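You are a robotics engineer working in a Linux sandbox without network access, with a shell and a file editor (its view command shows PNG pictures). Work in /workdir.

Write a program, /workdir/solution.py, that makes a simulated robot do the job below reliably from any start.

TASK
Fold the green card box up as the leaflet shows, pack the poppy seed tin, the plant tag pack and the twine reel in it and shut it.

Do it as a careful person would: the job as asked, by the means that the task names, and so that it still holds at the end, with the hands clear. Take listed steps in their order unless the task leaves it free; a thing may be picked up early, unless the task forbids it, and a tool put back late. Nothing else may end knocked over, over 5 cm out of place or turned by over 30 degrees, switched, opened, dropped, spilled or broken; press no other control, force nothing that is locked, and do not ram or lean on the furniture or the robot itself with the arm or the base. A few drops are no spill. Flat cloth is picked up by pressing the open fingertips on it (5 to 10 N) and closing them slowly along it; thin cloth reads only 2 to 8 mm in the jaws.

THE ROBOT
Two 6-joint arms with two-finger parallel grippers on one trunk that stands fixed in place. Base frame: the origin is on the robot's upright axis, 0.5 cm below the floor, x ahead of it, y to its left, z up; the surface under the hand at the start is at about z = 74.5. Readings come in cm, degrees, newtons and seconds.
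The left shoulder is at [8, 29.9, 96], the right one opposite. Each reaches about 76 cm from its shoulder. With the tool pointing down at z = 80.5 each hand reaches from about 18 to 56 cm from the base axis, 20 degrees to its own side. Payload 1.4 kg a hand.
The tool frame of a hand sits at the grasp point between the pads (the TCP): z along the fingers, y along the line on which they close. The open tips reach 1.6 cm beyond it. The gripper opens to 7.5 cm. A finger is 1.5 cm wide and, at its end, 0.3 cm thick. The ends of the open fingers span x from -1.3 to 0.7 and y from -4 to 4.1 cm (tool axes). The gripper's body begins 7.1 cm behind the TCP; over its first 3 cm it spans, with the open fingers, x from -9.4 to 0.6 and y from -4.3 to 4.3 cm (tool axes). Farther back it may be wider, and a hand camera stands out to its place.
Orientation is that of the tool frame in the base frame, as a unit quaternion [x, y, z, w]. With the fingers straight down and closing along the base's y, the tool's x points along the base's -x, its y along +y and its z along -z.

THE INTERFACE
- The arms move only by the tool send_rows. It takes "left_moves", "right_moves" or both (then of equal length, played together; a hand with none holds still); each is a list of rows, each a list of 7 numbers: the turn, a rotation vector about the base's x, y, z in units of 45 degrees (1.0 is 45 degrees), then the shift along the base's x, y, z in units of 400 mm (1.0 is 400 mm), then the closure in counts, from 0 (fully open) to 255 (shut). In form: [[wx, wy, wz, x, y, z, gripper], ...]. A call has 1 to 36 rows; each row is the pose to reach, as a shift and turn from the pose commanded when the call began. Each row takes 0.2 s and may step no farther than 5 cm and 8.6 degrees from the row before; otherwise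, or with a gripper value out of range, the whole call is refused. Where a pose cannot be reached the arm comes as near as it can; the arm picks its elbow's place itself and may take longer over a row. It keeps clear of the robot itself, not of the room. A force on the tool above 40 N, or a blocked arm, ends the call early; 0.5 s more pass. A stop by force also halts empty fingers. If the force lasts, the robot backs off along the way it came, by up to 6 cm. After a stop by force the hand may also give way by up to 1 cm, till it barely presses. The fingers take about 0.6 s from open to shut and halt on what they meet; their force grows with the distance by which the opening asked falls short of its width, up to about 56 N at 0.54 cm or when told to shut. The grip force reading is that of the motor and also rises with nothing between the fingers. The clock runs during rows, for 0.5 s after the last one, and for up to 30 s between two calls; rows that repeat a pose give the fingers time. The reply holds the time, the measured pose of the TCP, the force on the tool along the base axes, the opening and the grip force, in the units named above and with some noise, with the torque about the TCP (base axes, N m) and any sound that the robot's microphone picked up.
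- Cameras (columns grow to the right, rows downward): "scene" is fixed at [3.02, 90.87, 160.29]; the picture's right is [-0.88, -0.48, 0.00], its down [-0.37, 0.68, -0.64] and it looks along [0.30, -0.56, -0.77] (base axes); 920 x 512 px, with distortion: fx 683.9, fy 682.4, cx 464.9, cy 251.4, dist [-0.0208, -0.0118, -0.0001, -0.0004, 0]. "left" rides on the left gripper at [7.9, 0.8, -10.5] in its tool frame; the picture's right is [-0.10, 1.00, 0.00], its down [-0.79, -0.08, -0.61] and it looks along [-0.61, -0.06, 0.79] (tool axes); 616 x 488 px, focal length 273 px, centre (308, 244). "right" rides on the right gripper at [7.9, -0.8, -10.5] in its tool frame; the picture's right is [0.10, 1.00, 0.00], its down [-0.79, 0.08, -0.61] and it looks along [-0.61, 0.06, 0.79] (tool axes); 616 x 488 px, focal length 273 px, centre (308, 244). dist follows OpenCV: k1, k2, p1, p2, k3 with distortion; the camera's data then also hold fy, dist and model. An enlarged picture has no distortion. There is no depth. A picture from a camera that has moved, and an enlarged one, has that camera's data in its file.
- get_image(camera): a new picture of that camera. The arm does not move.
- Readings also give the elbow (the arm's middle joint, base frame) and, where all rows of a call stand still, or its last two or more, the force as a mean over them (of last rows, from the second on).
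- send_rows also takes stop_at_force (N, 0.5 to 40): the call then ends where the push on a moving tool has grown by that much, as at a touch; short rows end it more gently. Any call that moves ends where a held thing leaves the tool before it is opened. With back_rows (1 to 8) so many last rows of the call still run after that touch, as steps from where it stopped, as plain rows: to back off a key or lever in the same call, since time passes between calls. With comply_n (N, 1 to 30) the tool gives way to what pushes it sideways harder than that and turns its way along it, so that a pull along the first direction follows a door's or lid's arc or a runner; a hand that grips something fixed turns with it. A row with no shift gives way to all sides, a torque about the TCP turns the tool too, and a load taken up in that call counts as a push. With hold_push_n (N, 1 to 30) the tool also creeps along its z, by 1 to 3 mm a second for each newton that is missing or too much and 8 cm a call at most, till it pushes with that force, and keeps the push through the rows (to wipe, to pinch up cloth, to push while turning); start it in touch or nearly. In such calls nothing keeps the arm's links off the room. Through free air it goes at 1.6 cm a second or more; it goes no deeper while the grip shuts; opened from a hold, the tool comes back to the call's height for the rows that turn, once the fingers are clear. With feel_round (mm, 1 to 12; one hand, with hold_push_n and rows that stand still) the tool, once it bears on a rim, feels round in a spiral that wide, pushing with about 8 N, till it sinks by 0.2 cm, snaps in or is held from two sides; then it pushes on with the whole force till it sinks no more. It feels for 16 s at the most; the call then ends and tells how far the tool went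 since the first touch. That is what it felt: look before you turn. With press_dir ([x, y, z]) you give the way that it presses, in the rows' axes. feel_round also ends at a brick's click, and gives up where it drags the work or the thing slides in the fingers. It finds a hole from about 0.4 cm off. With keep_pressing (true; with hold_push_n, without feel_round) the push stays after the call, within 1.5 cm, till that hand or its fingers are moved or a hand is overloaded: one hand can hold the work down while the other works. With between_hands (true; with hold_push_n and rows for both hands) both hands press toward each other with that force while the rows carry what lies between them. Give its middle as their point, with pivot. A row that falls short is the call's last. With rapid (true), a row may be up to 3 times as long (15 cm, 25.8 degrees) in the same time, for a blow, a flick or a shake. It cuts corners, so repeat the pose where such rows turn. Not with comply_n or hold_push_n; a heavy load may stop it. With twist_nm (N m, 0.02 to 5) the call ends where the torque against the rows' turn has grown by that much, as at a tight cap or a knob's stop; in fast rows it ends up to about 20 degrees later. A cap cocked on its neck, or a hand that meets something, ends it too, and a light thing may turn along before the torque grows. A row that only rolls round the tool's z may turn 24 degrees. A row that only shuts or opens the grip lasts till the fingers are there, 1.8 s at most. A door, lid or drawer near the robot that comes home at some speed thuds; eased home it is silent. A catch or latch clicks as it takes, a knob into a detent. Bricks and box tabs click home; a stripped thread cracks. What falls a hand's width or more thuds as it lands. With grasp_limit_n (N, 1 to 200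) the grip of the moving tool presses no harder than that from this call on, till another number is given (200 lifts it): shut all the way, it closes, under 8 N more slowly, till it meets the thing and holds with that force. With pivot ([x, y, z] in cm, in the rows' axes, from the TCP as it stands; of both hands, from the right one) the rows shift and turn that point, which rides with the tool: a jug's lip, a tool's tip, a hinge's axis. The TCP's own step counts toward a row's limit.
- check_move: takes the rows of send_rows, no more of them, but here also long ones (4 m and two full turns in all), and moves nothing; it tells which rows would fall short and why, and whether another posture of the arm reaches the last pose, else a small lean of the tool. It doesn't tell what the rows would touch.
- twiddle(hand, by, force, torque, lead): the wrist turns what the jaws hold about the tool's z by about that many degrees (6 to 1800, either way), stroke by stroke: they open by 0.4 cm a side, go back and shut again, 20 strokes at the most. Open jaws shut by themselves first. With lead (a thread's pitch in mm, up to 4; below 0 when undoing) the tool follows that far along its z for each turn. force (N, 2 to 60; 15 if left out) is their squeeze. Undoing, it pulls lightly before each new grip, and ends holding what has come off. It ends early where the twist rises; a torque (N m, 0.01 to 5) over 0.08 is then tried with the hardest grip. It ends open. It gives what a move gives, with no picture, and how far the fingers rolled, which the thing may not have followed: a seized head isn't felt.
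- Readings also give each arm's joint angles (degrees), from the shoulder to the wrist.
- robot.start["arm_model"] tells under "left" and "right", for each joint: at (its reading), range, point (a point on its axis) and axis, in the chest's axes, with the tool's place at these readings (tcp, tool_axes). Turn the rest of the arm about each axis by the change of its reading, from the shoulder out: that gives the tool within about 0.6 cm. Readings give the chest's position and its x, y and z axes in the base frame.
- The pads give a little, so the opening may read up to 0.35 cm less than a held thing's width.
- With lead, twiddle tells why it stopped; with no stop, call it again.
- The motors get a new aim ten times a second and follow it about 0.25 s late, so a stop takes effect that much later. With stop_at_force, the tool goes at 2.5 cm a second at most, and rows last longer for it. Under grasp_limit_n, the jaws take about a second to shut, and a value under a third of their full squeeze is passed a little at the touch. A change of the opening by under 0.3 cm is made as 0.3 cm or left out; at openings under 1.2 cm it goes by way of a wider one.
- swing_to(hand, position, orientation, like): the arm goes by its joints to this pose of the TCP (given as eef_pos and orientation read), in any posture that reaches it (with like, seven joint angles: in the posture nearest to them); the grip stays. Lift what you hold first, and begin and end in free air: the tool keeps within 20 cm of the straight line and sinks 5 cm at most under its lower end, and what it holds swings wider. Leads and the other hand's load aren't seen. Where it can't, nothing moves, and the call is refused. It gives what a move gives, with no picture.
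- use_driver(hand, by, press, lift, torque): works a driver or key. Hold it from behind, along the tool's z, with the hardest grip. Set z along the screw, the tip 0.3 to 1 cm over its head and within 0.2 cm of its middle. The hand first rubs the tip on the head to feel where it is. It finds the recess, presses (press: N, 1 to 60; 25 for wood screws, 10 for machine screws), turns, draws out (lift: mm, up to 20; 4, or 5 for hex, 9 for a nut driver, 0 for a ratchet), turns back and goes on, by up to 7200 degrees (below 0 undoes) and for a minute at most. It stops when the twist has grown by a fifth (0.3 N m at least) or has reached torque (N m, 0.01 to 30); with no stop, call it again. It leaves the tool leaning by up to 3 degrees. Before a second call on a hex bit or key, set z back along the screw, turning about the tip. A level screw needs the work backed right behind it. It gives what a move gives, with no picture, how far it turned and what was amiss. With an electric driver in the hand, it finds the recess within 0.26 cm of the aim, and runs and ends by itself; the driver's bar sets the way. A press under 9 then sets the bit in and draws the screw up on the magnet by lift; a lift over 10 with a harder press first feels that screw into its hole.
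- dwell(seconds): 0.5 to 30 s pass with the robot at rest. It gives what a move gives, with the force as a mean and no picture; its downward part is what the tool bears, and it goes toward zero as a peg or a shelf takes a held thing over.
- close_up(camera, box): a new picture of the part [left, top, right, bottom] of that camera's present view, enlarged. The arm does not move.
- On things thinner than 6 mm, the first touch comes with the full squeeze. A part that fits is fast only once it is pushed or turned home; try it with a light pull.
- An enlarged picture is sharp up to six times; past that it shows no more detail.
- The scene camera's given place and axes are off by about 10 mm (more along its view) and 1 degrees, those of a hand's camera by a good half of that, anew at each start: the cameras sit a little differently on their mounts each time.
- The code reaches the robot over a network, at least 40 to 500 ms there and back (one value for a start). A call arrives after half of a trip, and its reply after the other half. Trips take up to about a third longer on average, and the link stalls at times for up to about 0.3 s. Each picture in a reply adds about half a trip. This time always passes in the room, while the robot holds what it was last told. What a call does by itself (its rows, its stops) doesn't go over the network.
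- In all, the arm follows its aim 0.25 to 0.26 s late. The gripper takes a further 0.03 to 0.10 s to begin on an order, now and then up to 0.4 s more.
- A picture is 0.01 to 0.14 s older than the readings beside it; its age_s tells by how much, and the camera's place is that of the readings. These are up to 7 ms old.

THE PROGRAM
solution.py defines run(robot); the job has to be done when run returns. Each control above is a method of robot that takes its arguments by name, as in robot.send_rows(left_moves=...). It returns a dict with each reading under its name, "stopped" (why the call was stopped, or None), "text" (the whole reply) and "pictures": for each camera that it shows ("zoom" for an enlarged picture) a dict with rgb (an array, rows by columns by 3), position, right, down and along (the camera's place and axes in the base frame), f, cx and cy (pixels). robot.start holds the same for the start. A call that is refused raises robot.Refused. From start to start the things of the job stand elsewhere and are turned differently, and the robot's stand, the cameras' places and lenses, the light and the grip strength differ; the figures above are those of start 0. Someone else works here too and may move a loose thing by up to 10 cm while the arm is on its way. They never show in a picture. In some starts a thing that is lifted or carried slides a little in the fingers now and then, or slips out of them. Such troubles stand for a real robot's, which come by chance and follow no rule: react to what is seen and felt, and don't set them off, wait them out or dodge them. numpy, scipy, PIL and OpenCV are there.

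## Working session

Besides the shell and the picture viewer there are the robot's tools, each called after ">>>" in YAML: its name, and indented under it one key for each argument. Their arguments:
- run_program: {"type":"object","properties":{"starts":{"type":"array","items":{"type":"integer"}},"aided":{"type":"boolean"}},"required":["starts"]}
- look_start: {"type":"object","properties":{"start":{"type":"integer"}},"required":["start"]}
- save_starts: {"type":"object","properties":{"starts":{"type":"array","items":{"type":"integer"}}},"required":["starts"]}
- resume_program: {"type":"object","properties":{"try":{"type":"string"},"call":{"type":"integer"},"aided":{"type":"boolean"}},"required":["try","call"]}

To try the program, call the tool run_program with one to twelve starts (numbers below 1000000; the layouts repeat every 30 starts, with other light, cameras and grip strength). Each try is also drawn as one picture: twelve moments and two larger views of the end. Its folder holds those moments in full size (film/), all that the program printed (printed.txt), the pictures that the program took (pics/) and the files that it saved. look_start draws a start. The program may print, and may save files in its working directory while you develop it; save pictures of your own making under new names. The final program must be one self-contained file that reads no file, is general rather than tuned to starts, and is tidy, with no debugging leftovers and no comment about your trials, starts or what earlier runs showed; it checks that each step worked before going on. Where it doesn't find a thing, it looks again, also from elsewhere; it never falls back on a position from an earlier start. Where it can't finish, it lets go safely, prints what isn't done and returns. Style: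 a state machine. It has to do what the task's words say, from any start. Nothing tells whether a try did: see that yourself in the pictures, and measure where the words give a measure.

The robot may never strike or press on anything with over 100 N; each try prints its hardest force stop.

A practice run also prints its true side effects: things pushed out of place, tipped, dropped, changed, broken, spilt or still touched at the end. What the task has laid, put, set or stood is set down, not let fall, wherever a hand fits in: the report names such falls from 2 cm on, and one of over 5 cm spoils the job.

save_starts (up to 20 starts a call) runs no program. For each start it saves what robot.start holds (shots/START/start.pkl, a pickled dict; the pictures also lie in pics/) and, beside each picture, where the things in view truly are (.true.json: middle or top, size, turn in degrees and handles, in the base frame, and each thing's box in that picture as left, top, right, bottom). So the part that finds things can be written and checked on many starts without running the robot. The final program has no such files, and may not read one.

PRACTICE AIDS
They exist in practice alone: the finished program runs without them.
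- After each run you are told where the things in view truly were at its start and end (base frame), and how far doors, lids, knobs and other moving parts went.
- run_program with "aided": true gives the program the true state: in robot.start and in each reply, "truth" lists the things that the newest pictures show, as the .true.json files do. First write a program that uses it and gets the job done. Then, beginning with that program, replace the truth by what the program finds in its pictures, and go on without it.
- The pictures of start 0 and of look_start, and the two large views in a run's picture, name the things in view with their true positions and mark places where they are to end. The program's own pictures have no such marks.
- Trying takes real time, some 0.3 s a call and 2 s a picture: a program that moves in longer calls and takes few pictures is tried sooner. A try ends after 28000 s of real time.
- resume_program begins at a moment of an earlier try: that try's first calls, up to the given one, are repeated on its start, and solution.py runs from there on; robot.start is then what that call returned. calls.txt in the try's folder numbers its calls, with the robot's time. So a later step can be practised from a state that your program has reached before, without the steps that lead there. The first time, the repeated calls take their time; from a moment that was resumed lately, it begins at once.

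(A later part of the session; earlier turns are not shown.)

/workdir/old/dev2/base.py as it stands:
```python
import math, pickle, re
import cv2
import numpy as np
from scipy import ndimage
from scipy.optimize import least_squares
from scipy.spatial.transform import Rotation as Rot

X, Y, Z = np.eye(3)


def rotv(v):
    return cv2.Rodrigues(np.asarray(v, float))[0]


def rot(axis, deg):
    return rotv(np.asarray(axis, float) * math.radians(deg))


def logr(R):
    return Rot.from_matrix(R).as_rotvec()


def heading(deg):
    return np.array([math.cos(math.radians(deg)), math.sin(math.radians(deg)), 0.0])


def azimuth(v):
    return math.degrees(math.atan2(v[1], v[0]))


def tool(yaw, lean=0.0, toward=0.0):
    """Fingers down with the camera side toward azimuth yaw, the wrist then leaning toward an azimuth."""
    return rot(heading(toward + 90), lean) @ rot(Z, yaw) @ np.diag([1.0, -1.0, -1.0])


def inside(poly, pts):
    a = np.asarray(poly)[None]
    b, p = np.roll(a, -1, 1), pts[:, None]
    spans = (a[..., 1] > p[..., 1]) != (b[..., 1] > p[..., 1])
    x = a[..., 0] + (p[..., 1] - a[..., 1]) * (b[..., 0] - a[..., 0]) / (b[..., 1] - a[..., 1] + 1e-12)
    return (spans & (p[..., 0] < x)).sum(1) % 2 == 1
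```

```bash
cd /workdir && cat dev/base.py dev/model.py dev/arm.py
```

```text
import copy
import math
import re

import cv2
import numpy as np
from scipy import ndimage
from scipy.optimize import least_squares
from scipy.spatial.transform import Rotation as Rot

X, Y, Z = np.eye(3)


def rotv(v):
    return cv2.Rodrigues(np.asarray(v, float))[0]


def rot(axis, deg):
    return rotv(np.asarray(axis, float) * math.radians(deg))


def logr(R):
    return Rot.from_matrix(R).as_rotvec()


def heading(deg):
    return np.array([math.cos(math.radians(deg)), math.sin(math.radians(deg)), 0.0])


def azimuth(v):
    return math.degrees(math.atan2(v[1], v[0]))


def tool(yaw, lean=0.0, toward=0.0):
    """Fingers down with the camera side toward azimuth yaw, the wrist then leaning toward an azimuth."""
    return rot(heading(toward + 90), lean) @ rot(Z, yaw) @ np.diag([1.0, -1.0, -1.0])


def inside(poly, pts):
    a = np.asarray(poly)[None]
    b, p = np.roll(a, -1, 1), pts[:, None]
    spans = (a[..., 1] > p[..., 1]) != (b[..., 1] > p[..., 1])
    x = a[..., 0] + (p[..., 1] - a[..., 1]) * (b[..., 0] - a[..., 0]) / (b[..., 1] - a[..., 1] + 1e-12)
    return (spans & (p[..., 0] < x)).sum(1) % 2 == 1


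HALF = 0.15
def mirror(poly):
    return [(u, -v) for u, v in poly][::-1]
def both(half):
    return half + mirror(half)
_SIDE = [(6.32, 9.66), (6.32, 14.39), (-6.32, 14.39), (-6.32, 9.66)]
_FEAR = [(-6.32, 10.01), (-6.32, 14.19), (-10.25, 14.19), (-12.23, 13.17), (-12.23, 10.01)]
_BEAR = [(11.7, 10.01), (11.7, 13.22), (9.7, 14.2), (6.32, 14.2), (6.32, 10.01)]
_WING = [(22.97, 9.24), (21.44, 13.17), (16.25, 13.17), (14.83, 12.49), (13.57, 11.71), (12.65, 10.87), (12.14, 10.01), (11.96, 9.24)]
# name: parent, a point of the crease, its axis, outline (counter-clockwise, in the flat blank)
PANELS = {
    "base": (None, None, None, both([(6.66, 9.66), (-6.66, 9.66)])),
    "side+": ("base", (0, 9.66), (1, 0), _SIDE),
    "side-": ("base", (0, -9.66), (-1, 0), mirror(_SIDE)),
    "fear+": ("side+", (-6.32, 0), (0, 1), _FEAR),
    "fear-": ("side-", (-6.32, 0), (0, 1), mirror(_FEAR)),
    "bear+": ("side+", (6.32, 0), (0, -1), _BEAR),
    "bear-": ("side-", (6.32, 0), (0, -1), mirror(_BEAR)),
    "front": ("base", (-6.66, 0), (0, 1), both([(-6.66, 9.8), (-11.36, 9.8)])),
    "top": ("front", (-11.36, 0), (0, 1), both([(-11.36, 9.38), (-12.04, 9.35)])),
    "inner": ("top", (-12.04, 0), (0, 1), both([(-12.04, 9.35), (-16.41, 9.07), (-16.41, 7.04), (-16.71, 6.89), (-16.71, 3.74), (-16.41, 3.57)])),
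    "back": ("base", (6.66, 0), (0, -1), both([(11.37, 9.66), (6.66, 9.66)])),
    "lid": ("back", (11.37, 0), (0, -1), both([(23.71, 9.24), (11.37, 9.24)])),
    "wing+": ("lid", (0, 9.24), (1, 0), _WING),
    "wing-": ("lid", (0, -9.24), (-1, 0), mirror(_WING)),
    "tuck": ("lid", (23.71, 0), (0, -1), both([(27.53, 7.61), (23.71, 8.75)])),
}
NAMES = list(PANELS)


def chain(name):
    return [name] + chain(PANELS[name][0]) if PANELS[name][0] else []


HANGS_ON = np.array([[crease in chain(name) for crease in NAMES] for name in NAMES])


class Box:
    """Pose of the base panel and the angle of every crease."""

    def __init__(self, R, p, angles=None):
        self.R, self.p = R, p
        self.angles = dict(angles or dict.fromkeys(PANELS, 0.0))

    def but(self, angles, keep="base"):
        """The box with some creases at other angles while one panel keeps its place."""
        shape = Box(np.eye(3), np.zeros(3), {**self.angles, **angles})
        (R0, p0), (R1, p1) = self.frame(keep), shape.frame(keep)
        return Box(R0 @ R1.T, p0 - R0 @ R1.T @ p1, shape.angles)

    def moved(self, shift=0.0, turn=0.0):
        return Box(rot(Z, turn) @ self.R, self.p + shift, self.angles)

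    def at(self, u, v, z=0.0):
        return self.p + self.R @ [u, v, z]

    def frame(self, name):
        """Turn and shift that take a point of the flat blank to where this panel has it."""
        parent, point, axis, _ = PANELS[name]
        if parent is None:
            return self.R, self.p
        R, p = self.frame(parent)
        turn, c = rot([*axis, 0], self.angles[name]), np.array([*point, 0.0])
        return R @ turn, p + R @ (c - turn @ c)

    def on(self, name, u, v, z=0.0):
        R, p = self.frame(name)
        return p + R @ [u, v, z]

    def creases(self):
        """Axis and a point of every panel's crease."""
        rows = [(self.frame(name)[0] @ [*axis, 0], self.on(name, *point)) if point else (Z, self.p) for name, (_, point, axis, _) in PANELS.items()]
        return map(np.array, zip(*rows))

TIP = np.array([0.15, 0.0, 1.55])
LAG = np.array([0.2, 1.2, 0.8, 0.7, 0.65, 0.85])
SAG = np.array([0, 0, 0.4, -0.1, 0, 0])
STIFF = np.array([80.0, 80, 80, 10, 10, 10]) / 1.1
CAM_R = {h: Rot.from_matrix(np.array([[-0.0974 * s, 0.9952, 0], [-0.787, -0.0768 * s, -0.6122], [-0.6093, -0.0597 * s, 0.7907]]).T).as_matrix() for h, s in SIDE.items()}
CAM_P = {h: np.array([7.9, 0.785 * s, -10.39]) for h, s in SIDE.items()}
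TIP_MARKS = np.array([[0.68, -3.85, 1.52], [0.68, 3.85, 1.52]])


def finger_surface():
    """Points on the finger whose pad faces -y, from the middle of the pad's end."""
    pts = []
    for depth in np.arange(0, 7.01, 0.2):
        back = np.interp(depth, [0, 2, 4, 6, 7], [-0.4, -1.6, -3.0, -6.0, -9.4])
        thick = np.interp(depth, [0, 2.5, 6.5], [0.28, 0.7, 2.5])
        for x in np.linspace(back, 0.6, 3 + int(2 * (0.6 - back))):
            pts += [(x - TIP[0], 0, -depth), (x - TIP[0], thick, -depth)]
    return np.array(pts)


FINGER = finger_surface()


class Trouble(Exception):
    """A step cannot go on as planned."""


class Arm:
    def __init__(s, bot, h):
        s.bot, s.name, s.side = bot, h, SIDE[h]
        s.off, s.mount = np.zeros(6), np.zeros(6)
        s.cmd = (*s.measured(), 255 * max(0, 1 - s.opening() / 7.5))
        s.restart()

    def opening(s):
        return s.bot.last[s.name + "_opening"]

    def measured(s):
        r = s.bot.last
        return np.array(r[s.name + "_eef_pos"], float), Rot.from_quat(r[s.name + "_orientation"]).as_matrix()

    def restart(s):
        """Plan on from where the arm has got to."""
        s.aim, s.gap, s.way, s.force = s.q(), 7.5 * (1 - s.cmd[2] / 255), np.zeros(6), np.zeros(3)

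    def q(s):
        return joints_of(s.bot.last, s.name)

    def tip(s, q=None):
        p, T = fk(s.name, (s.q() if q is None else q) + s.off)
        return p + T @ TIP, T

    def target(s):
        return s.tip(s.aim)

    def camera(s, q=None, off=None, mount=None):
        off = s.off if off is None else off
        m = s.mount if mount is None else mount
        p, T = fk(s.name, (s.q() if q is None else q) + off)
        return T @ rotv(np.radians(m[:3])) @ CAM_R[s.name], p + T @ (CAM_P[s.name] + m[3:])

    def view(s):
        return View(s.bot.picture(s.name), *s.camera())

    def margin(s, p, T):
        q, m = ik(s.name, p - T @ TIP, T)
        return m if q is None else min(m, np.min(q - s.off - LOW), np.min(HIGH - q + s.off))

    def solve(s, p, T):
        if s.margin(p, T) < -2:
            raise Trouble(f"the {s.name} hand cannot reach {np.round(p)}")
        return ik(s.name, p - T @ TIP, T)[0] - s.off

    def plan(s, ways, step=2.5, turn=5.5):
        """Rows (joints, gap, force) through waypoints with p, R, gap, force; 'swing' goes by the joints."""
        q, gap, force, rows = s.aim, s.gap, s.force, []
        for w in ways:
            p, R = s.tip(q)
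            p1, R1, gap1, force1 = w.get("p", p), w.get("R", R), w.get("gap", gap), np.array(w.get("force", force), float)
            rv, q1 = logr(R1 @ R.T), s.solve(p1, R1)
            n = max(w.get("n", 1), np.linalg.norm(p1 - p) / step, math.degrees(np.linalg.norm(rv)) / turn)
            if w.get("swing"):
                n = max(n / 1.3, np.abs(q1 - q).max() / 7, 1)
            n = math.ceil(n - 1e-6)
            for t in np.arange(1, n + 1) / n:
                qt = q + (q1 - q) * t if w.get("swing") else s.solve(p + (p1 - p) * t, rotv(rv * t) @ R)
                rows.append((qt, gap + (gap1 - gap) * t, force + (force1 - force) * t))
                s.bot.planned(s, rows[-1], w)
            q, gap, force = q1, gap1, force1
        return rows

    def command(s, q, gap, force):
        """The pose to ask for so that the soft joints come to q and push with that force."""
        s.way = np.clip(s.way + (q - s.aim) / 0.15, -1, 1)
        s.aim, s.gap, s.force = q, gap, force
        p, T, points, axes = fk(s.name, q, True)
        torque = (axes * np.cross(p + T @ TIP - points, force)).sum(1) / 100
        asked = q - SAG + LAG * s.way + np.degrees(torque / STIFF)
        return (*fk(s.name, np.clip(asked, LOW + 0.5, HIGH - 0.5)), 255 * (1 - gap / 7.5))

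    def shortfall(s, along, free):
        """The push that is missing to bring the fingertips to their target."""
        p, T, points, axes = fk(s.name, s.aim, True)
        J = np.cross(axes, p + T @ TIP - points)
        J, error = J @ along * free, (s.target()[0] - s.tip()[0]) @ along * free
        return np.linalg.solve((J.T / STIFF) @ J / 100 + 0.02 * np.eye(3), error)

    def move(s, *ways, step=2.5, turn=5.5, **options):
        s.bot.play({s: s.plan(ways, step, turn)}, **options)


class Bot:
    def __init__(s, robot):
        s.robot, s.last, s.clicks = robot, robot.start, 0
        s.arms = s.left, s.right = Arm(s, "left"), Arm(s, "right")

    def planned(s, arm, row, way):
        pass

    def call(s, name, **args):
        return getattr(s.robot, name)(**args)

    def rows(s, steps):
        return {arm.name + "_moves": [[*map(float, logr(R @ arm.cmd[1].T) * 4 / math.pi), *map(float, (p - arm.cmd[0]) / 40), float(np.clip(grip, 0, 255))]
                                      for p, R, grip in (step[arm] for step in steps)] for arm in steps[0]}

    def cleared(s, steps):
        """The steps, bent outward where an arm would come too near the robot itself."""
        for _ in range(6):
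            text = s.call("check_move", **s.rows(steps))["text"]
            short = {arm: [int(n) for rows in re.findall(arm.name + r" hand would fall short: row ([\d, ]*\d)", text) for n in rows.split(",")] for arm in steps[0]}
            if not any(short.values()):
                return steps
            for arm, rows in short.items():
                for i, step in enumerate(steps, 1):
                    share = max([0] + [1 - abs(i - row) / 5 for row in rows])
                    step[arm] = (step[arm][0] + 0.6 * share * heading(35 * arm.side), *step[arm][1:])
        raise Trouble("the way is not free: " + text)

    def play(s, plans, rest=0, **options):
        """Send planned rows. Card that springs from between the fingers ends a call; the rest is then sent anew."""
        goals = [{arm: arm.command(*rows[min(i, len(rows) - 1)]) for arm, rows in plans.items()} for i in range(max(map(len, plans.values())) + rest)]
        while goals:
            steps, last = [], {arm: arm.cmd for arm in goals[0]}
            for goal in goals:
                change = {arm: (goal[arm][0] - p, logr(goal[arm][1] @ R.T), goal[arm][2] - grip) for arm, (p, R, grip) in last.items()}
                n = math.ceil(max(max(1, np.linalg.norm(dp) / 4.3, math.degrees(np.linalg.norm(dr)) / 8.2) for dp, dr, _ in change.values()) - 1e-6)
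                for t in np.arange(1, n + 1) / n:
                    steps.append({arm: (last[arm][0] + dp * t, rotv(dr * t) @ last[arm][1], last[arm][2] + dg * t) for arm, (dp, dr, dg) in change.items()})
                last = goal
            part, goals = s.cleared(steps[:36]), steps[36:]
            s.last = s.call("send_rows", **s.rows(part), **options)
            s.clicks += s.last["text"].count("click")
            for arm, cmd in part[-1].items():
                arm.cmd = cmd
            if s.last["stopped"]:
                row = re.search(r"row (\d+).*left the tool", s.last["stopped"])
                if row:
                    goals, options = [{arm: step.get(arm, arm.cmd) for arm in s.arms} for step in steps[min(int(row[1]), len(steps) - 1):]], {}
                for arm in s.arms:
                    arm.cmd = (*arm.measured(), arm.cmd[2])
                if not row:
                    raise Trouble(s.last["stopped"])

    def wait(s, seconds):
        s.last = s.call("dwell", seconds=seconds)
        s.clicks += s.last["text"].count("click")

    def picture(s, camera):
        return s.call("get_image", camera=camera)["pictures"][camera]
```

```bash
cd /workdir && cat dev/ops.py
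```

```text
def sided(name, s):
    return name + ("+" if s > 0 else "-")


def touch(box, panel, spot, T, gap=0.0, finger=0):
    """Tip place at which a finger (+1, -1, or 0 for both shut) bears on the outer face of a panel at spot."""
    R, p = box.frame(panel)
    pts = np.vstack([FINGER * [1, f, 1] for f in ((finger,) if finger else (1, -1))]) @ T.T @ R
    over = inside(PANELS[panel][3], pts[:, :2] + spot)
    depth = pts[over, 2].max() if over.any() else 0.0
    return p + R @ [*spot, -HALF - depth] - T[:, 1] * finger * gap / 2


NO_FORCE = np.zeros(3)
HELD, FREE, UNKNOWN = (0.2, 0.2, 0.01, 1), (2, 2, 0.01, 5), (3, 3, 1, 10)  # how far the box may be off: x, y, z, turn
SIGHT = np.array([-0.28, 0.0, 0.96])


class Moves:
    """Ways of the hands about the box."""

    def __init__(s, bot):
        s.bot, s.box, s.holder, s.calibrated = bot, None, None, False

    def other(s, arm):
        return s.bot.left if arm is s.bot.right else s.bot.right

    def leaning(s, arm, extra):
        """A lean of the hand toward its shoulder."""
        return rot(heading(azimuth([6 - s.box.p[0], 30 * arm.side - s.box.p[1]]) + 90), extra)

    def T(s, arm, yaw, lean=0.0, toward=0.0, extra=0.0):
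        """A hand posture in the box's frame, mirrored for the right arm."""
        return s.leaning(arm, extra) @ s.box.R @ tool(yaw * arm.side, lean, toward * arm.side)

    def within_reach(s, arm, make, most=35):
        """The waypoints make(extra) for the least extra lean that brings them all within reach."""
        for extra in range(0, most, 4):
            ways = make(extra)
            if min(arm.margin(w["p"], w["R"]) for w in ways) > 6:
                return ways
        raise Trouble(f"the {arm.name} hand cannot reach {np.round(ways[0]['p'])}")

    def above(s, p, height):
        return np.array([p[0], p[1], max(p[2], s.box.p[2] + height)])

    def over(s, arm, p, R):
        """The place above p that is clear of the box, drawn in toward the shoulder as far as reach asks."""
        height = max(9.0, 2 + max(s.box.on(name, *corner)[2] for name in PANELS for corner in PANELS[name][3]) - s.box.p[2])
        places = [s.above(p, height) + heading(azimuth([6 - p[0], 30 * arm.side - p[1]])) * d for d in np.arange(0, 8, 0.5)]
        return next((place for place in places if arm.margin(place, R) > 4), places[0])

    def travel(s, arm, way):
        """Waypoints that rise clear of the box, swing over and come down to way."""
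        p, R = arm.target()
        return [dict(p=s.over(arm, p, R), force=NO_FORCE), dict(p=s.over(arm, way["p"], way["R"]), R=way["R"], gap=way.get("gap", 0), swing=True), way]

    def post(s, arm, place, facing, lean):
        """Bring the open hand to place(T), leaning to the side that its camera is on."""
        def make(extra):
            T = s.leaning(arm, extra) @ tool(facing * arm.side, lean, facing * arm.side)
            return [dict(p=place(T), R=T, gap=7.5)]
        way, = s.within_reach(arm, make)
        s.let_go(arm)
        if np.linalg.norm(way["p"] - arm.target()[0]) > 2:
            arm.move(*s.travel(arm, way), rest=1, step=3.5, turn=7)

    def aim(s, arm, target, facing=125, lean=22, distance=42):
        """Bring the hand to where its camera looks past the fingers at target."""
        s.post(arm, lambda T: target + T @ (TIP - CAM_P[arm.name] - distance * SIGHT), facing, lean)

    def aside(s, arm):
        s.post(arm, lambda T: s.box.p + [-4, 23 * arm.side, 18], 130, 30)

    def park(s, arm):
        s.post(arm, lambda T: np.array([30, 32 * arm.side, 96.0]), 150, 10)

    def look(s, arm, loose=None):
        """Bring the model of the box up to date with the cameras of the free hands."""
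        s.aim(arm, s.box.p)
        arms = [arm] if s.holder else [arm, s.other(arm)]
        for idle in arms[1:]:
            s.aside(idle)
        s.see(arms, HELD if s.holder else FREE if s.calibrated else UNKNOWN, loose)

    def see(s, arms, pose, loose=None):
        box, fitting, sought = locate_box([arm.view() for arm in arms], s.box, pose, (0.3, 0.15) if s.calibrated else (3, 0.7), loose or {})
        if fitting < max(25, 0.2 * sought):
            raise Trouble("the box is not to be seen")
        s.box = box

    def hold(s, arm, u, v, posture, force, brace=(0, 0), gap=0.0):
        """Press the base on to the table with the fingertips."""
        s.let_go(arm)
        s.aside(s.other(arm))
        p = s.box.at(u, arm.side * v, HALF + 0.15 + gap / 2 * math.sin(math.radians(posture[1])))
        way, = s.within_reach(arm, lambda extra: [dict(p=p, R=s.T(arm, *posture, extra), gap=gap)])
        arm.move(*s.travel(arm, dict(way, p=p + 1.2 * Z)), dict(way, n=2), dict(force=-force * Z, n=2), dict(force=s.box.R @ [*brace, -force]))
        s.holder = arm

    def let_go(s, arm):
        if s.holder is arm:
            s.holder = None
            arm.move(dict(force=NO_FORCE, n=2), dict(p=arm.target()[0] + 2 * Z, n=2))

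    def drag(s, arms, place, turn):
        """Slide the flat blank under the fingertips to a place; two hands also turn it."""
        shift, strokes = np.r_[place - s.box.p[:2], 0], {}
        steps = np.linspace(0, 1, 3 + int(np.linalg.norm(shift) + abs(turn) / 5))
        for arm in arms:
            places = [s.box.p + 0.3 * Z + shift * t + 11 * (len(arms) - 1) * heading(90 * arm.side + turn * (t - 0.5)) for t in steps]
            strokes[arm] = s.within_reach(arm, lambda extra: [dict(p=p, R=s.leaning(arm, extra) @ tool(180, 15, 90 * arm.side)) for p in places], 50)
        s.bot.play({arm: arm.plan([*s.travel(arm, dict(ways[0], p=ways[0]["p"] + 2 * Z)), dict(p=ways[0]["p"] - (0.3 if s.calibrated else 1.2) * Z, n=6)])
                    for arm, ways in strokes.items()})
        for arm, ways in strokes.items():
            down, ahead = (arm.tip()[0] - ways[0]["p"]) * Z, heading(azimuth(ways[-1]["p"] - ways[0]["p"]))
            strokes[arm] = [dict(w, p=w["p"] + down, force=4.2 * ahead - 5 * Z) for w in ways]
            s.note("drag", arm)
        s.bot.play({arm: arm.plan(ways) for arm, ways in strokes.items()}, rest=1)
        s.bot.play({arm: arm.plan([dict(p=arm.tip()[0], force=NO_FORCE, n=2), dict(p=arm.tip()[0] + 3 * Z, n=3)]) for arm in arms})
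        s.box = s.box.moved(shift, turn)

    def prise(s, arm, panel, crease, spot, inward, posture, gap, push, lift, angle):
        """Lift a flat panel by pressing a fingertip against its cut edge and carrying that edge up."""
        spot, inward = np.array(spot), np.array(inward, float)

        def make(extra):
            T, ahead = rot(s.box.R[:, 1], -extra) @ s.T(arm, *posture), s.box.R @ [*inward, 0]
            ends = np.vstack([(FINGER[FINGER[:, 2] == 0] + [0, gap / 2, 0]) * [1, f, 1] for f in (1, -1)]) @ T.T
            ends = ends[ends[:, 2] < ends[:, 2].min() + 0.3]
            lead = ahead * (ends @ ahead).max() + Z * ends[:, 2].min()

            def way(th, along, z, force, n):
                box = s.box.but({crease: th})
                R, p = box.frame(panel)
                return dict(p=p + R @ [*(spot + inward * along), z] - lead, R=T, gap=gap, force=R @ force, n=n, box=box, axes=R)
            ways = [way(0, -0.55, 1.5, [0, 0, 0], 1), way(0, -0.55, -HALF, [0, 0, 0], 3), way(0, -0.55, -HALF, [0, 0, -4], 2),
                    way(0, 0.3, -HALF, [*inward * push, -3], 5), way(0, 0.3, -HALF, [*inward * push, 0], 4)]
            return ways + [way(th, 0.3, -HALF, [*inward * push, lift * min(1, th / 12)], 2) for th in np.arange(4, angle + 1, 4.0)]
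        ways = s.within_reach(arm, make)
        arm.move(*s.travel(arm, ways[0]))
        arm.move(*ways[1:3])
        arm.move(ways[3])
        arm.move(ways[4])
        s.note("bite", arm)
        s.follow(arm, ways[5:] + ways[-1:] * 2, 5, 3, (0, 0, 1))
        s.note("prise", arm)
        s.bot.wait(1.0)
        arm.move(dict(p=ways[-1]["p"] - s.box.R @ [*inward * 2.0, 0], force=np.zeros(3), n=3))

    def sweep(s, arm, panel, spot, states, posture, force, gap=0.0):
        """Waypoints at which a fingertip bears on spot while the box goes through these states (crease angles)."""
        states = [st if isinstance(st, dict) else {panel: st} for st in states]

        def make(extra):
            ways = []
            for state in states:
                box, th = s.box.but(state), state.get(panel)
                T, axes = s.T(arm, *(posture(th) if callable(posture) else posture), extra), box.frame(panel)[0]
                p = touch(box, panel, spot(th) if callable(spot) else spot, T, gap, -np.sign(gap * T[:, 1] @ axes[:, 2]))
                ways.append(dict(p=s.above(p, 0.35), R=T, gap=gap, force=axes[:, 2] * force, box=box, axes=axes))
            return ways
        return s.within_reach(arm, make)

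    def follow(s, arm, ways, most=5.0, chunk=3, free=(1, 1, 1)):
        """Go through waypoints in short stages, adding up to most newtons where the card holds the fingers back."""
        more = np.zeros(3)
        for i in range(0, len(ways), chunk):
            part = ways[i:i + chunk]
            axes = part[-1]["axes"]
            for _ in range(4):
                arm.move(*[dict(w, force=w["force"] + w["axes"] @ more) for w in part])
                more += 0.7 * arm.shortfall(axes, free)
                more *= min(1.0, most / (np.linalg.norm(more) + 1e-9))
                if (arm.target()[0] - arm.tip()[0]) @ axes[:, 2] < 0.6 or np.linalg.norm(more) > most - 0.01:
                    break
                part = [dict(part[-1], n=1)]
            if (arm.target()[0] - arm.tip()[0]) @ axes[:, 2] > 2.5:
                s.note("stuck", arm)
                raise Trouble("the card does not give way")

    def prise_side(s, arm):
        panel = sided("side", arm.side)
        s.prise(arm, panel, panel, (-1.5, 14.39 * arm.side), (0, -arm.side), (180, 12, 90), 4.0, 11, 4.5, 40)
        s.look(arm, {panel: (14,)})

    def fold_side(s, arm):
        panel, sd = sided("side", arm.side), arm.side
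        ways = s.sweep(arm, panel, (0, 12.7 * sd), np.linspace(20, 142, 19), (180, 40, 90), 3.5)
        arm.move(*s.travel(arm, dict(p=s.box.at(0, 15.6 * sd, 0.6), R=ways[0]["R"], gap=0)))
        if s.box.angles[panel] < 30:
            depth = min(1.2, 6.2 * math.sin(math.radians(s.box.angles[panel])) - 0.45)
            first = s.sweep(arm, panel, lambda th: (0, sd * (14.39 - depth * math.cos(math.radians(50 - th)))), np.linspace(s.box.angles[panel], 65, 12), (180, 40, 90), 4)
            push = -s.box.R[:, 1] * sd * 4
            arm.move(dict(p=s.box.at(0, 15.3 * sd, 0), force=-2 * Z, n=2), dict(p=s.box.at(0, (14.5 - 0.65 * depth) * sd, 0), force=push - Z, n=4))
            s.note("under", arm)
            s.follow(arm, [dict(w, force=w["force"] - w["axes"][:, 1] * sd * 3, n=2) for w in first], 5, 2, (0, 0, 1))
            s.note("first", arm)
        arm.move(dict(ways[0], n=4, force=NO_FORCE))
        s.follow(arm, ways[1:] + ways[-1:] * 6)
        s.note("over", arm)
        s.bot.wait(4.0)
        arm.move(*[dict(w, force=NO_FORCE) for w in ways[:4:-2]])
        s.box = s.box.but({panel: 82})
        s.look(arm, {panel: (10, 35, 60)})

    def fold_front_ear(s, arm):
        panel = sided("fear", arm.side)

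        def spot(th):
            return -11.0, arm.side * np.interp(th, [0, 70], [10.5, 11.5])

        def posture(th):
            return np.interp(th, [0, 45], [180, 222]), np.interp(th, [30, 75, 105], [12, 20, 10]), np.interp(th, [0, 70], [90, 155])
        s.fold_ear(arm, panel, s.sweep(arm, panel, spot, np.linspace(-15, 115, 14), posture, 0.7, 3.0), 7, 72)

    def fold_back_ear(s, arm):
        panel = sided("bear", arm.side)
        s.fold_ear(arm, panel, s.sweep(arm, panel, (10.0, arm.side * 12.0), np.linspace(-20, 140, 17), (180, 6, 90), 0.7), 8, 81)

    def fold_ear(s, arm, panel, ways, back_to, rest):
        arm.move(*s.travel(arm, dict(ways[0], force=NO_FORCE, box=s.box)))
        s.follow(arm, ways[1:] + ways[-1:] * 2, 1, 3)
        s.note("ear", arm)
        s.bot.wait(3.0)
        arm.move(*[dict(w, force=NO_FORCE) for w in ways[back_to:][::-1]])
        s.box = s.box.but({panel: rest})
        s.look(arm, {panel: (5, 30, 55)})

    def carried(s, panel, spot, T, boxes, **more):
        """Waypoints of a hand that has pinched a panel at spot, as the box goes through these states."""
        grip = s.box.frame(panel)[0].T @ T
        return [dict(p=box.on(panel, *spot), R=box.frame(panel)[0] @ grip, box=box, axes=box.frame(panel)[0], **more) for box in boxes]

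    def pinch(s, arm, way, gap, via=()):
        """Come in from above, or along the fingers by way of other postures, and shut them on the card."""
        first, *more = [dict(p=w["p"] - 4.2 * w["R"][:, 2], R=w["R"], gap=gap) for w in via] or [dict(p=way["p"] + 4 * Z, R=way["R"], gap=gap)]
        s.park(s.other(arm))
        arm.move(*s.travel(arm, first), *more, dict(p=way["p"], n=4), dict(gap=0, n=5), rest=2)
        s.note("pinch", arm)
        if not 0.08 < arm.opening() < 0.7:
            raise Trouble("the fingers have not got hold of the card")

    def unpinch(s, arm, gap, out=Z):
        arm.move(dict(force=NO_FORCE), dict(gap=gap, n=4), dict(p=arm.target()[0] + 4 * out, n=3))

    def tilt_front(s, arm):
        """Break the front crease by tipping the box over it while the front wall stays on the table."""
        panel = sided("side", arm.side)
        T = rot(s.box.R[:, 0], arm.side * (s.box.angles[panel] - 90)) @ s.T(arm, 180, 18, 0)
        flat = s.box.but({"front": 0})
        ways = s.carried(panel, (-4.2, 11.2 * arm.side), T, [flat.but({"front": th}, "front") for th in np.linspace(0, 52, 12)], force=-4 * Z)
        s.pinch(arm, ways[0], 2.5)
        arm.move(*ways)
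        s.note("tilt", arm)
        s.bot.wait(3.0)
        arm.move(*ways[::-1])
        s.unpinch(arm, 2.5)
        s.box = s.box.but({"front": 23})
        s.look(arm, {"front": (5,)})

    def roll_front(s, arm):
        sd = arm.side
        spot = (-15.3, 5.3 * sd)

        def make(extra):
            T, ways = s.T(arm, 90, 33, 90, extra), []
            finger = np.sign(T[:, 1] @ s.box.R[:, 0])
            for turn in np.arange(20, 271, 10.0):
                bend = max(np.interp(turn, [20, 50], [0, 10]), turn - 90)
                top = min(0.85 * bend, 90)
                box = s.box.but({"front": turn - bend, "top": top, "inner": bend - top})
                pad = touch(box, "inner", spot, T, 0, finger)
                reach = (s.box.R.T @ (pad - s.box.p))[0] + 6.81
                gap = 0.0 if turn < 90 else float(np.clip(reach + np.interp(turn, [180, 220], [1.0, 0]), 0, 7.5))
                normal = box.frame("inner")[0][:, 2]
                force = normal * np.interp(turn, [90, 120], [2, 4])
                if turn > 180:
                    force = -np.interp(turn, [190, 230, 270], [4.5, 5, 6]) * Z + s.box.R[:, 0] * 2
                ways.append(dict(p=s.above(pad - T[:, 1] * finger * gap / 2, 0.3), R=T, gap=gap, force=force, box=box, n=1 + (turn > 180), axes=box.frame("inner")[0]))
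            return ways
        ways = s.within_reach(arm, make)
        if s.box.angles["top"] > 30:
            # A wall that has sprung back keeps its bends: the near finger stands it up, then the far one steps on the inner wall.
            behind = [dict(ways[0], p=s.box.at(u + 3.75, spot[1], z), gap=7.5, force=NO_FORCE, box=s.box) for u, z in ((-12, 3.2), (-8, 3.4), (-6.8, 3.6), (-6.9, 4.4))]
            rising, bending, sinking = behind[:2], behind[2:], [dict(ways[18], force=NO_FORCE, n=5)] + ways[18:23]
        else:
            rising, bending, sinking = ways[:8], ways[8:17], ways[17:23]
        arm.move(*s.travel(arm, dict(rising[0], p=rising[0]["p"] - s.box.R[:, 0], force=NO_FORCE, box=s.box)), grasp_limit_n=14)
        s.follow(arm, rising, 4, 3)
        s.holder.move(dict(p=s.holder.target()[0] + s.box.R[:, 1] * sd * 1.1, gap=4.5, n=6), rest=3, grasp_limit_n=5)
        s.note("clamp", s.holder)
        s.follow(arm, bending, 4, 3)
        s.holder.move(dict(p=s.holder.target()[0] + s.box.R[:, 1] * -sd * 0.5, gap=6.4, n=3), rest=1, grasp_limit_n=200)
        arm.move(*sinking, rest=1)
        s.note("roll", arm)
        arm.move(dict(force=-9 * Z, n=2), rest=1)
        s.note("low", arm)
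        arm.move(dict(p=s.box.at(-6.3, spot[1], 0.6), force=-3 * Z, gap=0, n=6), rest=5, grasp_limit_n=200)
        s.note("squeeze", arm)
        arm.move(dict(gap=0), rest=3, grasp_limit_n=9)
        arm.move(dict(gap=3.0, force=NO_FORCE, n=4), grasp_limit_n=200)
        s.box = s.box.but({"front": 90, "top": 80, "inner": 100, "side+": 89, "side-": 89, "fear+": 90, "fear-": 90})

    def lock_front(s, arm):
        T = s.T(arm, 90, 38, 160)
        p = s.box.at(-5.85, 3.0 * arm.side, 4.9) - T @ [-0.4, -0.75 * np.sign(T[:, 1] @ s.box.R[:, 0]), -2.6]
        arm.move(dict(p=s.above(arm.target()[0], 7)), dict(p=s.above(p, 7), R=T, gap=0), dict(p=p + 1.5 * Z), dict(p=p, n=2))
        for force in (8, 16, 24):
            if force < 20 or s.bot.clicks < 2:
                arm.move(dict(force=s.box.R @ [-0.2 * force, 0, -force], n=2), rest=1)
                s.note("press", arm)
        s.bot.wait(3.0)
        arm.move(dict(force=NO_FORCE, n=2), dict(p=p + 2 * Z, n=2))
        s.box = s.box.but({"top": 88, "inner": 92})

    def tilt_back(s, arm):
        """Stand the box on its back wall; half way up it is drawn near, where the wrist can lean farthest."""
        def ways(angles, places, press):
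            steps = np.linspace(0, 1, 2 + int(abs(angles[1] - angles[0]) / 4 + abs(places[1] - places[0])))
            boxes = [flat.but({"back": np.interp(t, (0, 1), angles)}, "back").moved(X * (np.interp(t, (0, 1), places) - x) + Z * 0.4 * (not press)) for t in steps]
            return s.carried(sided("side", arm.side), (2.5, 12.2 * arm.side), s.T(arm, 180, 51, 180), boxes, force=-press * Z)
        x, flat = s.box.p[0], s.box.but({"back": 0})
        start, stand = ways((0, 52), (x, x), 3), [w for w in ways((32, 89), (28.5, 28.5), 4) if arm.margin(w["p"], w["R"]) > 4]
        s.pinch(arm, start[0], 2.5)
        arm.move(*start, *ways((52, 28), (x, x), 0), *ways((28, 32), (x, 28.5), 0))
        arm.move(*stand, rest=1)
        s.bot.wait(6.0)
        s.note("tilt", arm)
        arm.move(*stand[:3:-1], *ways((45, 45), (28.5, 37), 0), *ways((45, 0), (37, 37), 0))
        s.box = s.box.moved(X * (37 - x)).but({"back": 36, "lid": 0.5})
        s.unpinch(arm, 2.5)
        s.look(arm, {"back": (5, 20, 50)})

    def slide(s, arm, place, turn):
        """Take the box by its right side and slide it to a place and heading."""
        start, shift = azimuth(s.box.R[:, 0]), np.r_[place - s.box.p[:2], 0]
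        if np.linalg.norm(shift) < 1 and abs(turn - start) < 3:
            return
        steps = np.linspace(0, 1, 2 + int(max(abs(turn - start) / 5, np.linalg.norm(shift))))
        boxes = [s.box.moved(shift * t, (turn - start) * t) for t in steps]
        ways = s.within_reach(arm, lambda extra: s.carried("side-", (0, -12.2), s.T(arm, 180, 0, 0, extra), boxes))
        s.pinch(arm, ways[0], 2.5)
        arm.move(*ways, rest=1)
        s.box = boxes[-1]
        s.unpinch(arm, 2.5)
        s.look(arm)

    def fold_flap(s, arm, panel, spot, facing, last, sink=0.0, swivel=0.0):
        """Pinch a flap of the raised lid and turn it far over, while the box bears on the table."""
        out = np.cross(Z, [*PANELS[panel][2], 0])
        grip, back = np.array([np.cross(out, facing * Z), facing * Z, -out]).T, s.box.angles["back"]

        def way(th):
            t = (th - 30) / 117
            box = s.box.moved(turn=swivel * t).but({"back": back - sink * t}).but({"back": back, panel: th}, "back")
            return dict(p=box.on(panel, *spot), R=box.frame(panel)[0] @ grip, box=box)
        ways = [way(th) for th in np.linspace(30, last, 26)]
        ways = [w for w in ways if arm.margin(w["p"], w["R"]) > 3]
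        via = s.carried(panel, spot, s.box.frame(panel)[0] @ grip, [s.box.but({panel: th}) for th in (90, 70, 50, 30)])
        s.pinch(arm, ways[0], 6.5, via)
        arm.move(*[dict(w, force=-Z) for w in ways])
        s.note("over %d" % len(ways), arm)
        s.bot.wait(15.0)
        arm.move(*ways[:13:-1])
        s.box = s.box.moved(turn=swivel / 2).but({panel: 0.635 * (last - 11)})
        arm.move(*s.carried(panel, spot, s.box.frame(panel)[0] @ grip, [s.box]))
        s.unpinch(arm, 3.0, -arm.target()[1][:, 2])
        s.look(arm, {panel: (10, 35, 60, 85)})

    def pack(s, arm, foot, width, across, slot):
        """Carry a thing from its foot point to a slot of the box; across is the heading of its width, None if it is round."""
        places = foot + 0.45 * Z, s.box.at(*slot, HALF + 0.45)

        def make(extra):
            homes = [azimuth([6 - p[0], 30 * arm.side - p[1]]) for p in places]
            yaws = homes if across is None else [across + 90 * arm.side, azimuth(s.box.R[:, 0]) + 90 * arm.side]
            return [dict(p=p + up * Z, R=tool(yaw, extra, yaw)) for up in (0, 7) for p, yaw in zip(places, yaws)]
        take, put, lifted, over = s.within_reach(arm, make, 46)
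        arm.move(*s.travel(arm, dict(take, p=take["p"] - 4.5 * take["R"][:, 2], gap=7.5)), rest=1)
        arm.view()
        arm.move(dict(take, n=5, gap=min(7.5, width + 2.5)), rest=1)
        arm.move(dict(gap=0, n=3), rest=4, grasp_limit_n=12)
        s.note("grip", arm)
        arm.move(lifted, dict(over, swing=True), dict(put, p=put["p"] + 1.5 * Z, n=5), dict(put, force=-2 * Z, n=4), rest=1, step=1.5)
        s.note("put", arm)
        arm.move(dict(gap=width + 0.7, force=NO_FORCE, n=3), rest=2, grasp_limit_n=200)
        arm.move(over)
        arm.view()

    def shut(s, arm, v=4.0):
        holder = s.other(arm)
        T = s.T(holder, 125, 55, 125)
        p = s.box.at(-6.2, holder.side * 7.5, 4.85) - T @ [0.45, 0, -0.6]
        holder.move(*s.travel(holder, dict(p=p + 1.5 * Z, R=T, gap=0)), dict(p=p, n=3), dict(force=-18 * Z, n=3))
        s.holder, spot = holder, (20.7, v * arm.side)

        def way(back, lid, tuck=None, lean=0.0, gap=7.5):
            box = s.box.but({"back": back, "lid": lid, "tuck": tuck or s.box.angles["tuck"]})
            far = box.on("lid", *spot, -HALF) if lid else box.on("lid", 23.71, spot[1]) + s.box.R @ [HALF, 0, -3.4]
            if tuck:
                span = s.box.R.T @ (far - box.on("tuck", 26.5, spot[1], -HALF))
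                lean, gap = math.degrees(math.atan2(span[2], span[0])), np.linalg.norm(span)
            T = s.T(arm, 90, lean, 180)
            normal = box.frame("lid")[0][:, 2]
            return dict(p=far - T[:, 1] * np.sign(T[:, 1] @ s.box.R[:, 0]) * gap / 2, R=T, gap=gap, box=box, axes=tool(0) if lid > 61 else box.frame("lid")[0],
                        force=s.box.R @ [-0.7, 0, -2.3] if lid > 61 else normal * 2.3 if lid else -s.box.R[:, 0] * back / 70)
        ways = [way(b, 0, lean=np.interp(b, [30, 70], [10, 0])) for b in np.linspace(s.box.angles["back"], 90, 12)] + [way(90, th) for th in np.arange(4, 49, 4.0)]
        arm.move(*s.travel(arm, dict(ways[0], p=ways[0]["p"] + s.box.R[:, 0] * 1.5, force=NO_FORCE)))
        s.follow(arm, ways[:12], 2, 4)
        s.note("up", arm)
        s.follow(arm, ways[12:], 2, 5)
        s.note("half", arm)
        arm.move(dict(way(90, 47, 120), n=8), rest=1)
        s.follow(arm, [way(90, 48, 120)], 3, 1)
        s.note("corner", arm)
        s.let_go(holder)
        holder.move(dict(p=s.box.at(-7, -19, 7.5), R=s.T(holder, 90, 52, 90)))
        s.box = s.box.but({"back": 89, "lid": 42, "tuck": 140, "bear+": 89, "bear-": 89})
        s.aim(holder, s.box.p, 115, 40, 36)
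        s.see([holder], FREE, {"lid": (), "tuck": ()})
        for th in (57, 66, 75):
            s.follow(arm, [way(90, th + d, 120) for d in (-6, -3, 0)], 3, 3, (0, 0, 1))
            s.note("down", arm)
        arm.move(*[way(90, 76 + 5 * t, lean=43 * (1 - t), gap=3.1 + 2.9 * t) for t in np.linspace(0, 1, 9)])
        s.note("open", arm)
        s.box = s.box.but({"back": 88, "lid": 82, "tuck": 92})
        s.see([holder], FREE, {"lid": ()})
        arm.move(*[way(90, th, gap=6) for th in np.linspace(80, 90, 8)], dict(force=-10 * Z, n=4), rest=8)
        s.note("home", arm)
        arm.move(*[way(90, th, gap=6) for th in np.linspace(90, 76, 8)], rest=3)
        s.note("out", arm)
        s.box = s.box.but({"back": 88, "lid": 94, "tuck": 85})
        s.see([holder], FREE, {"lid": (80,)})
```

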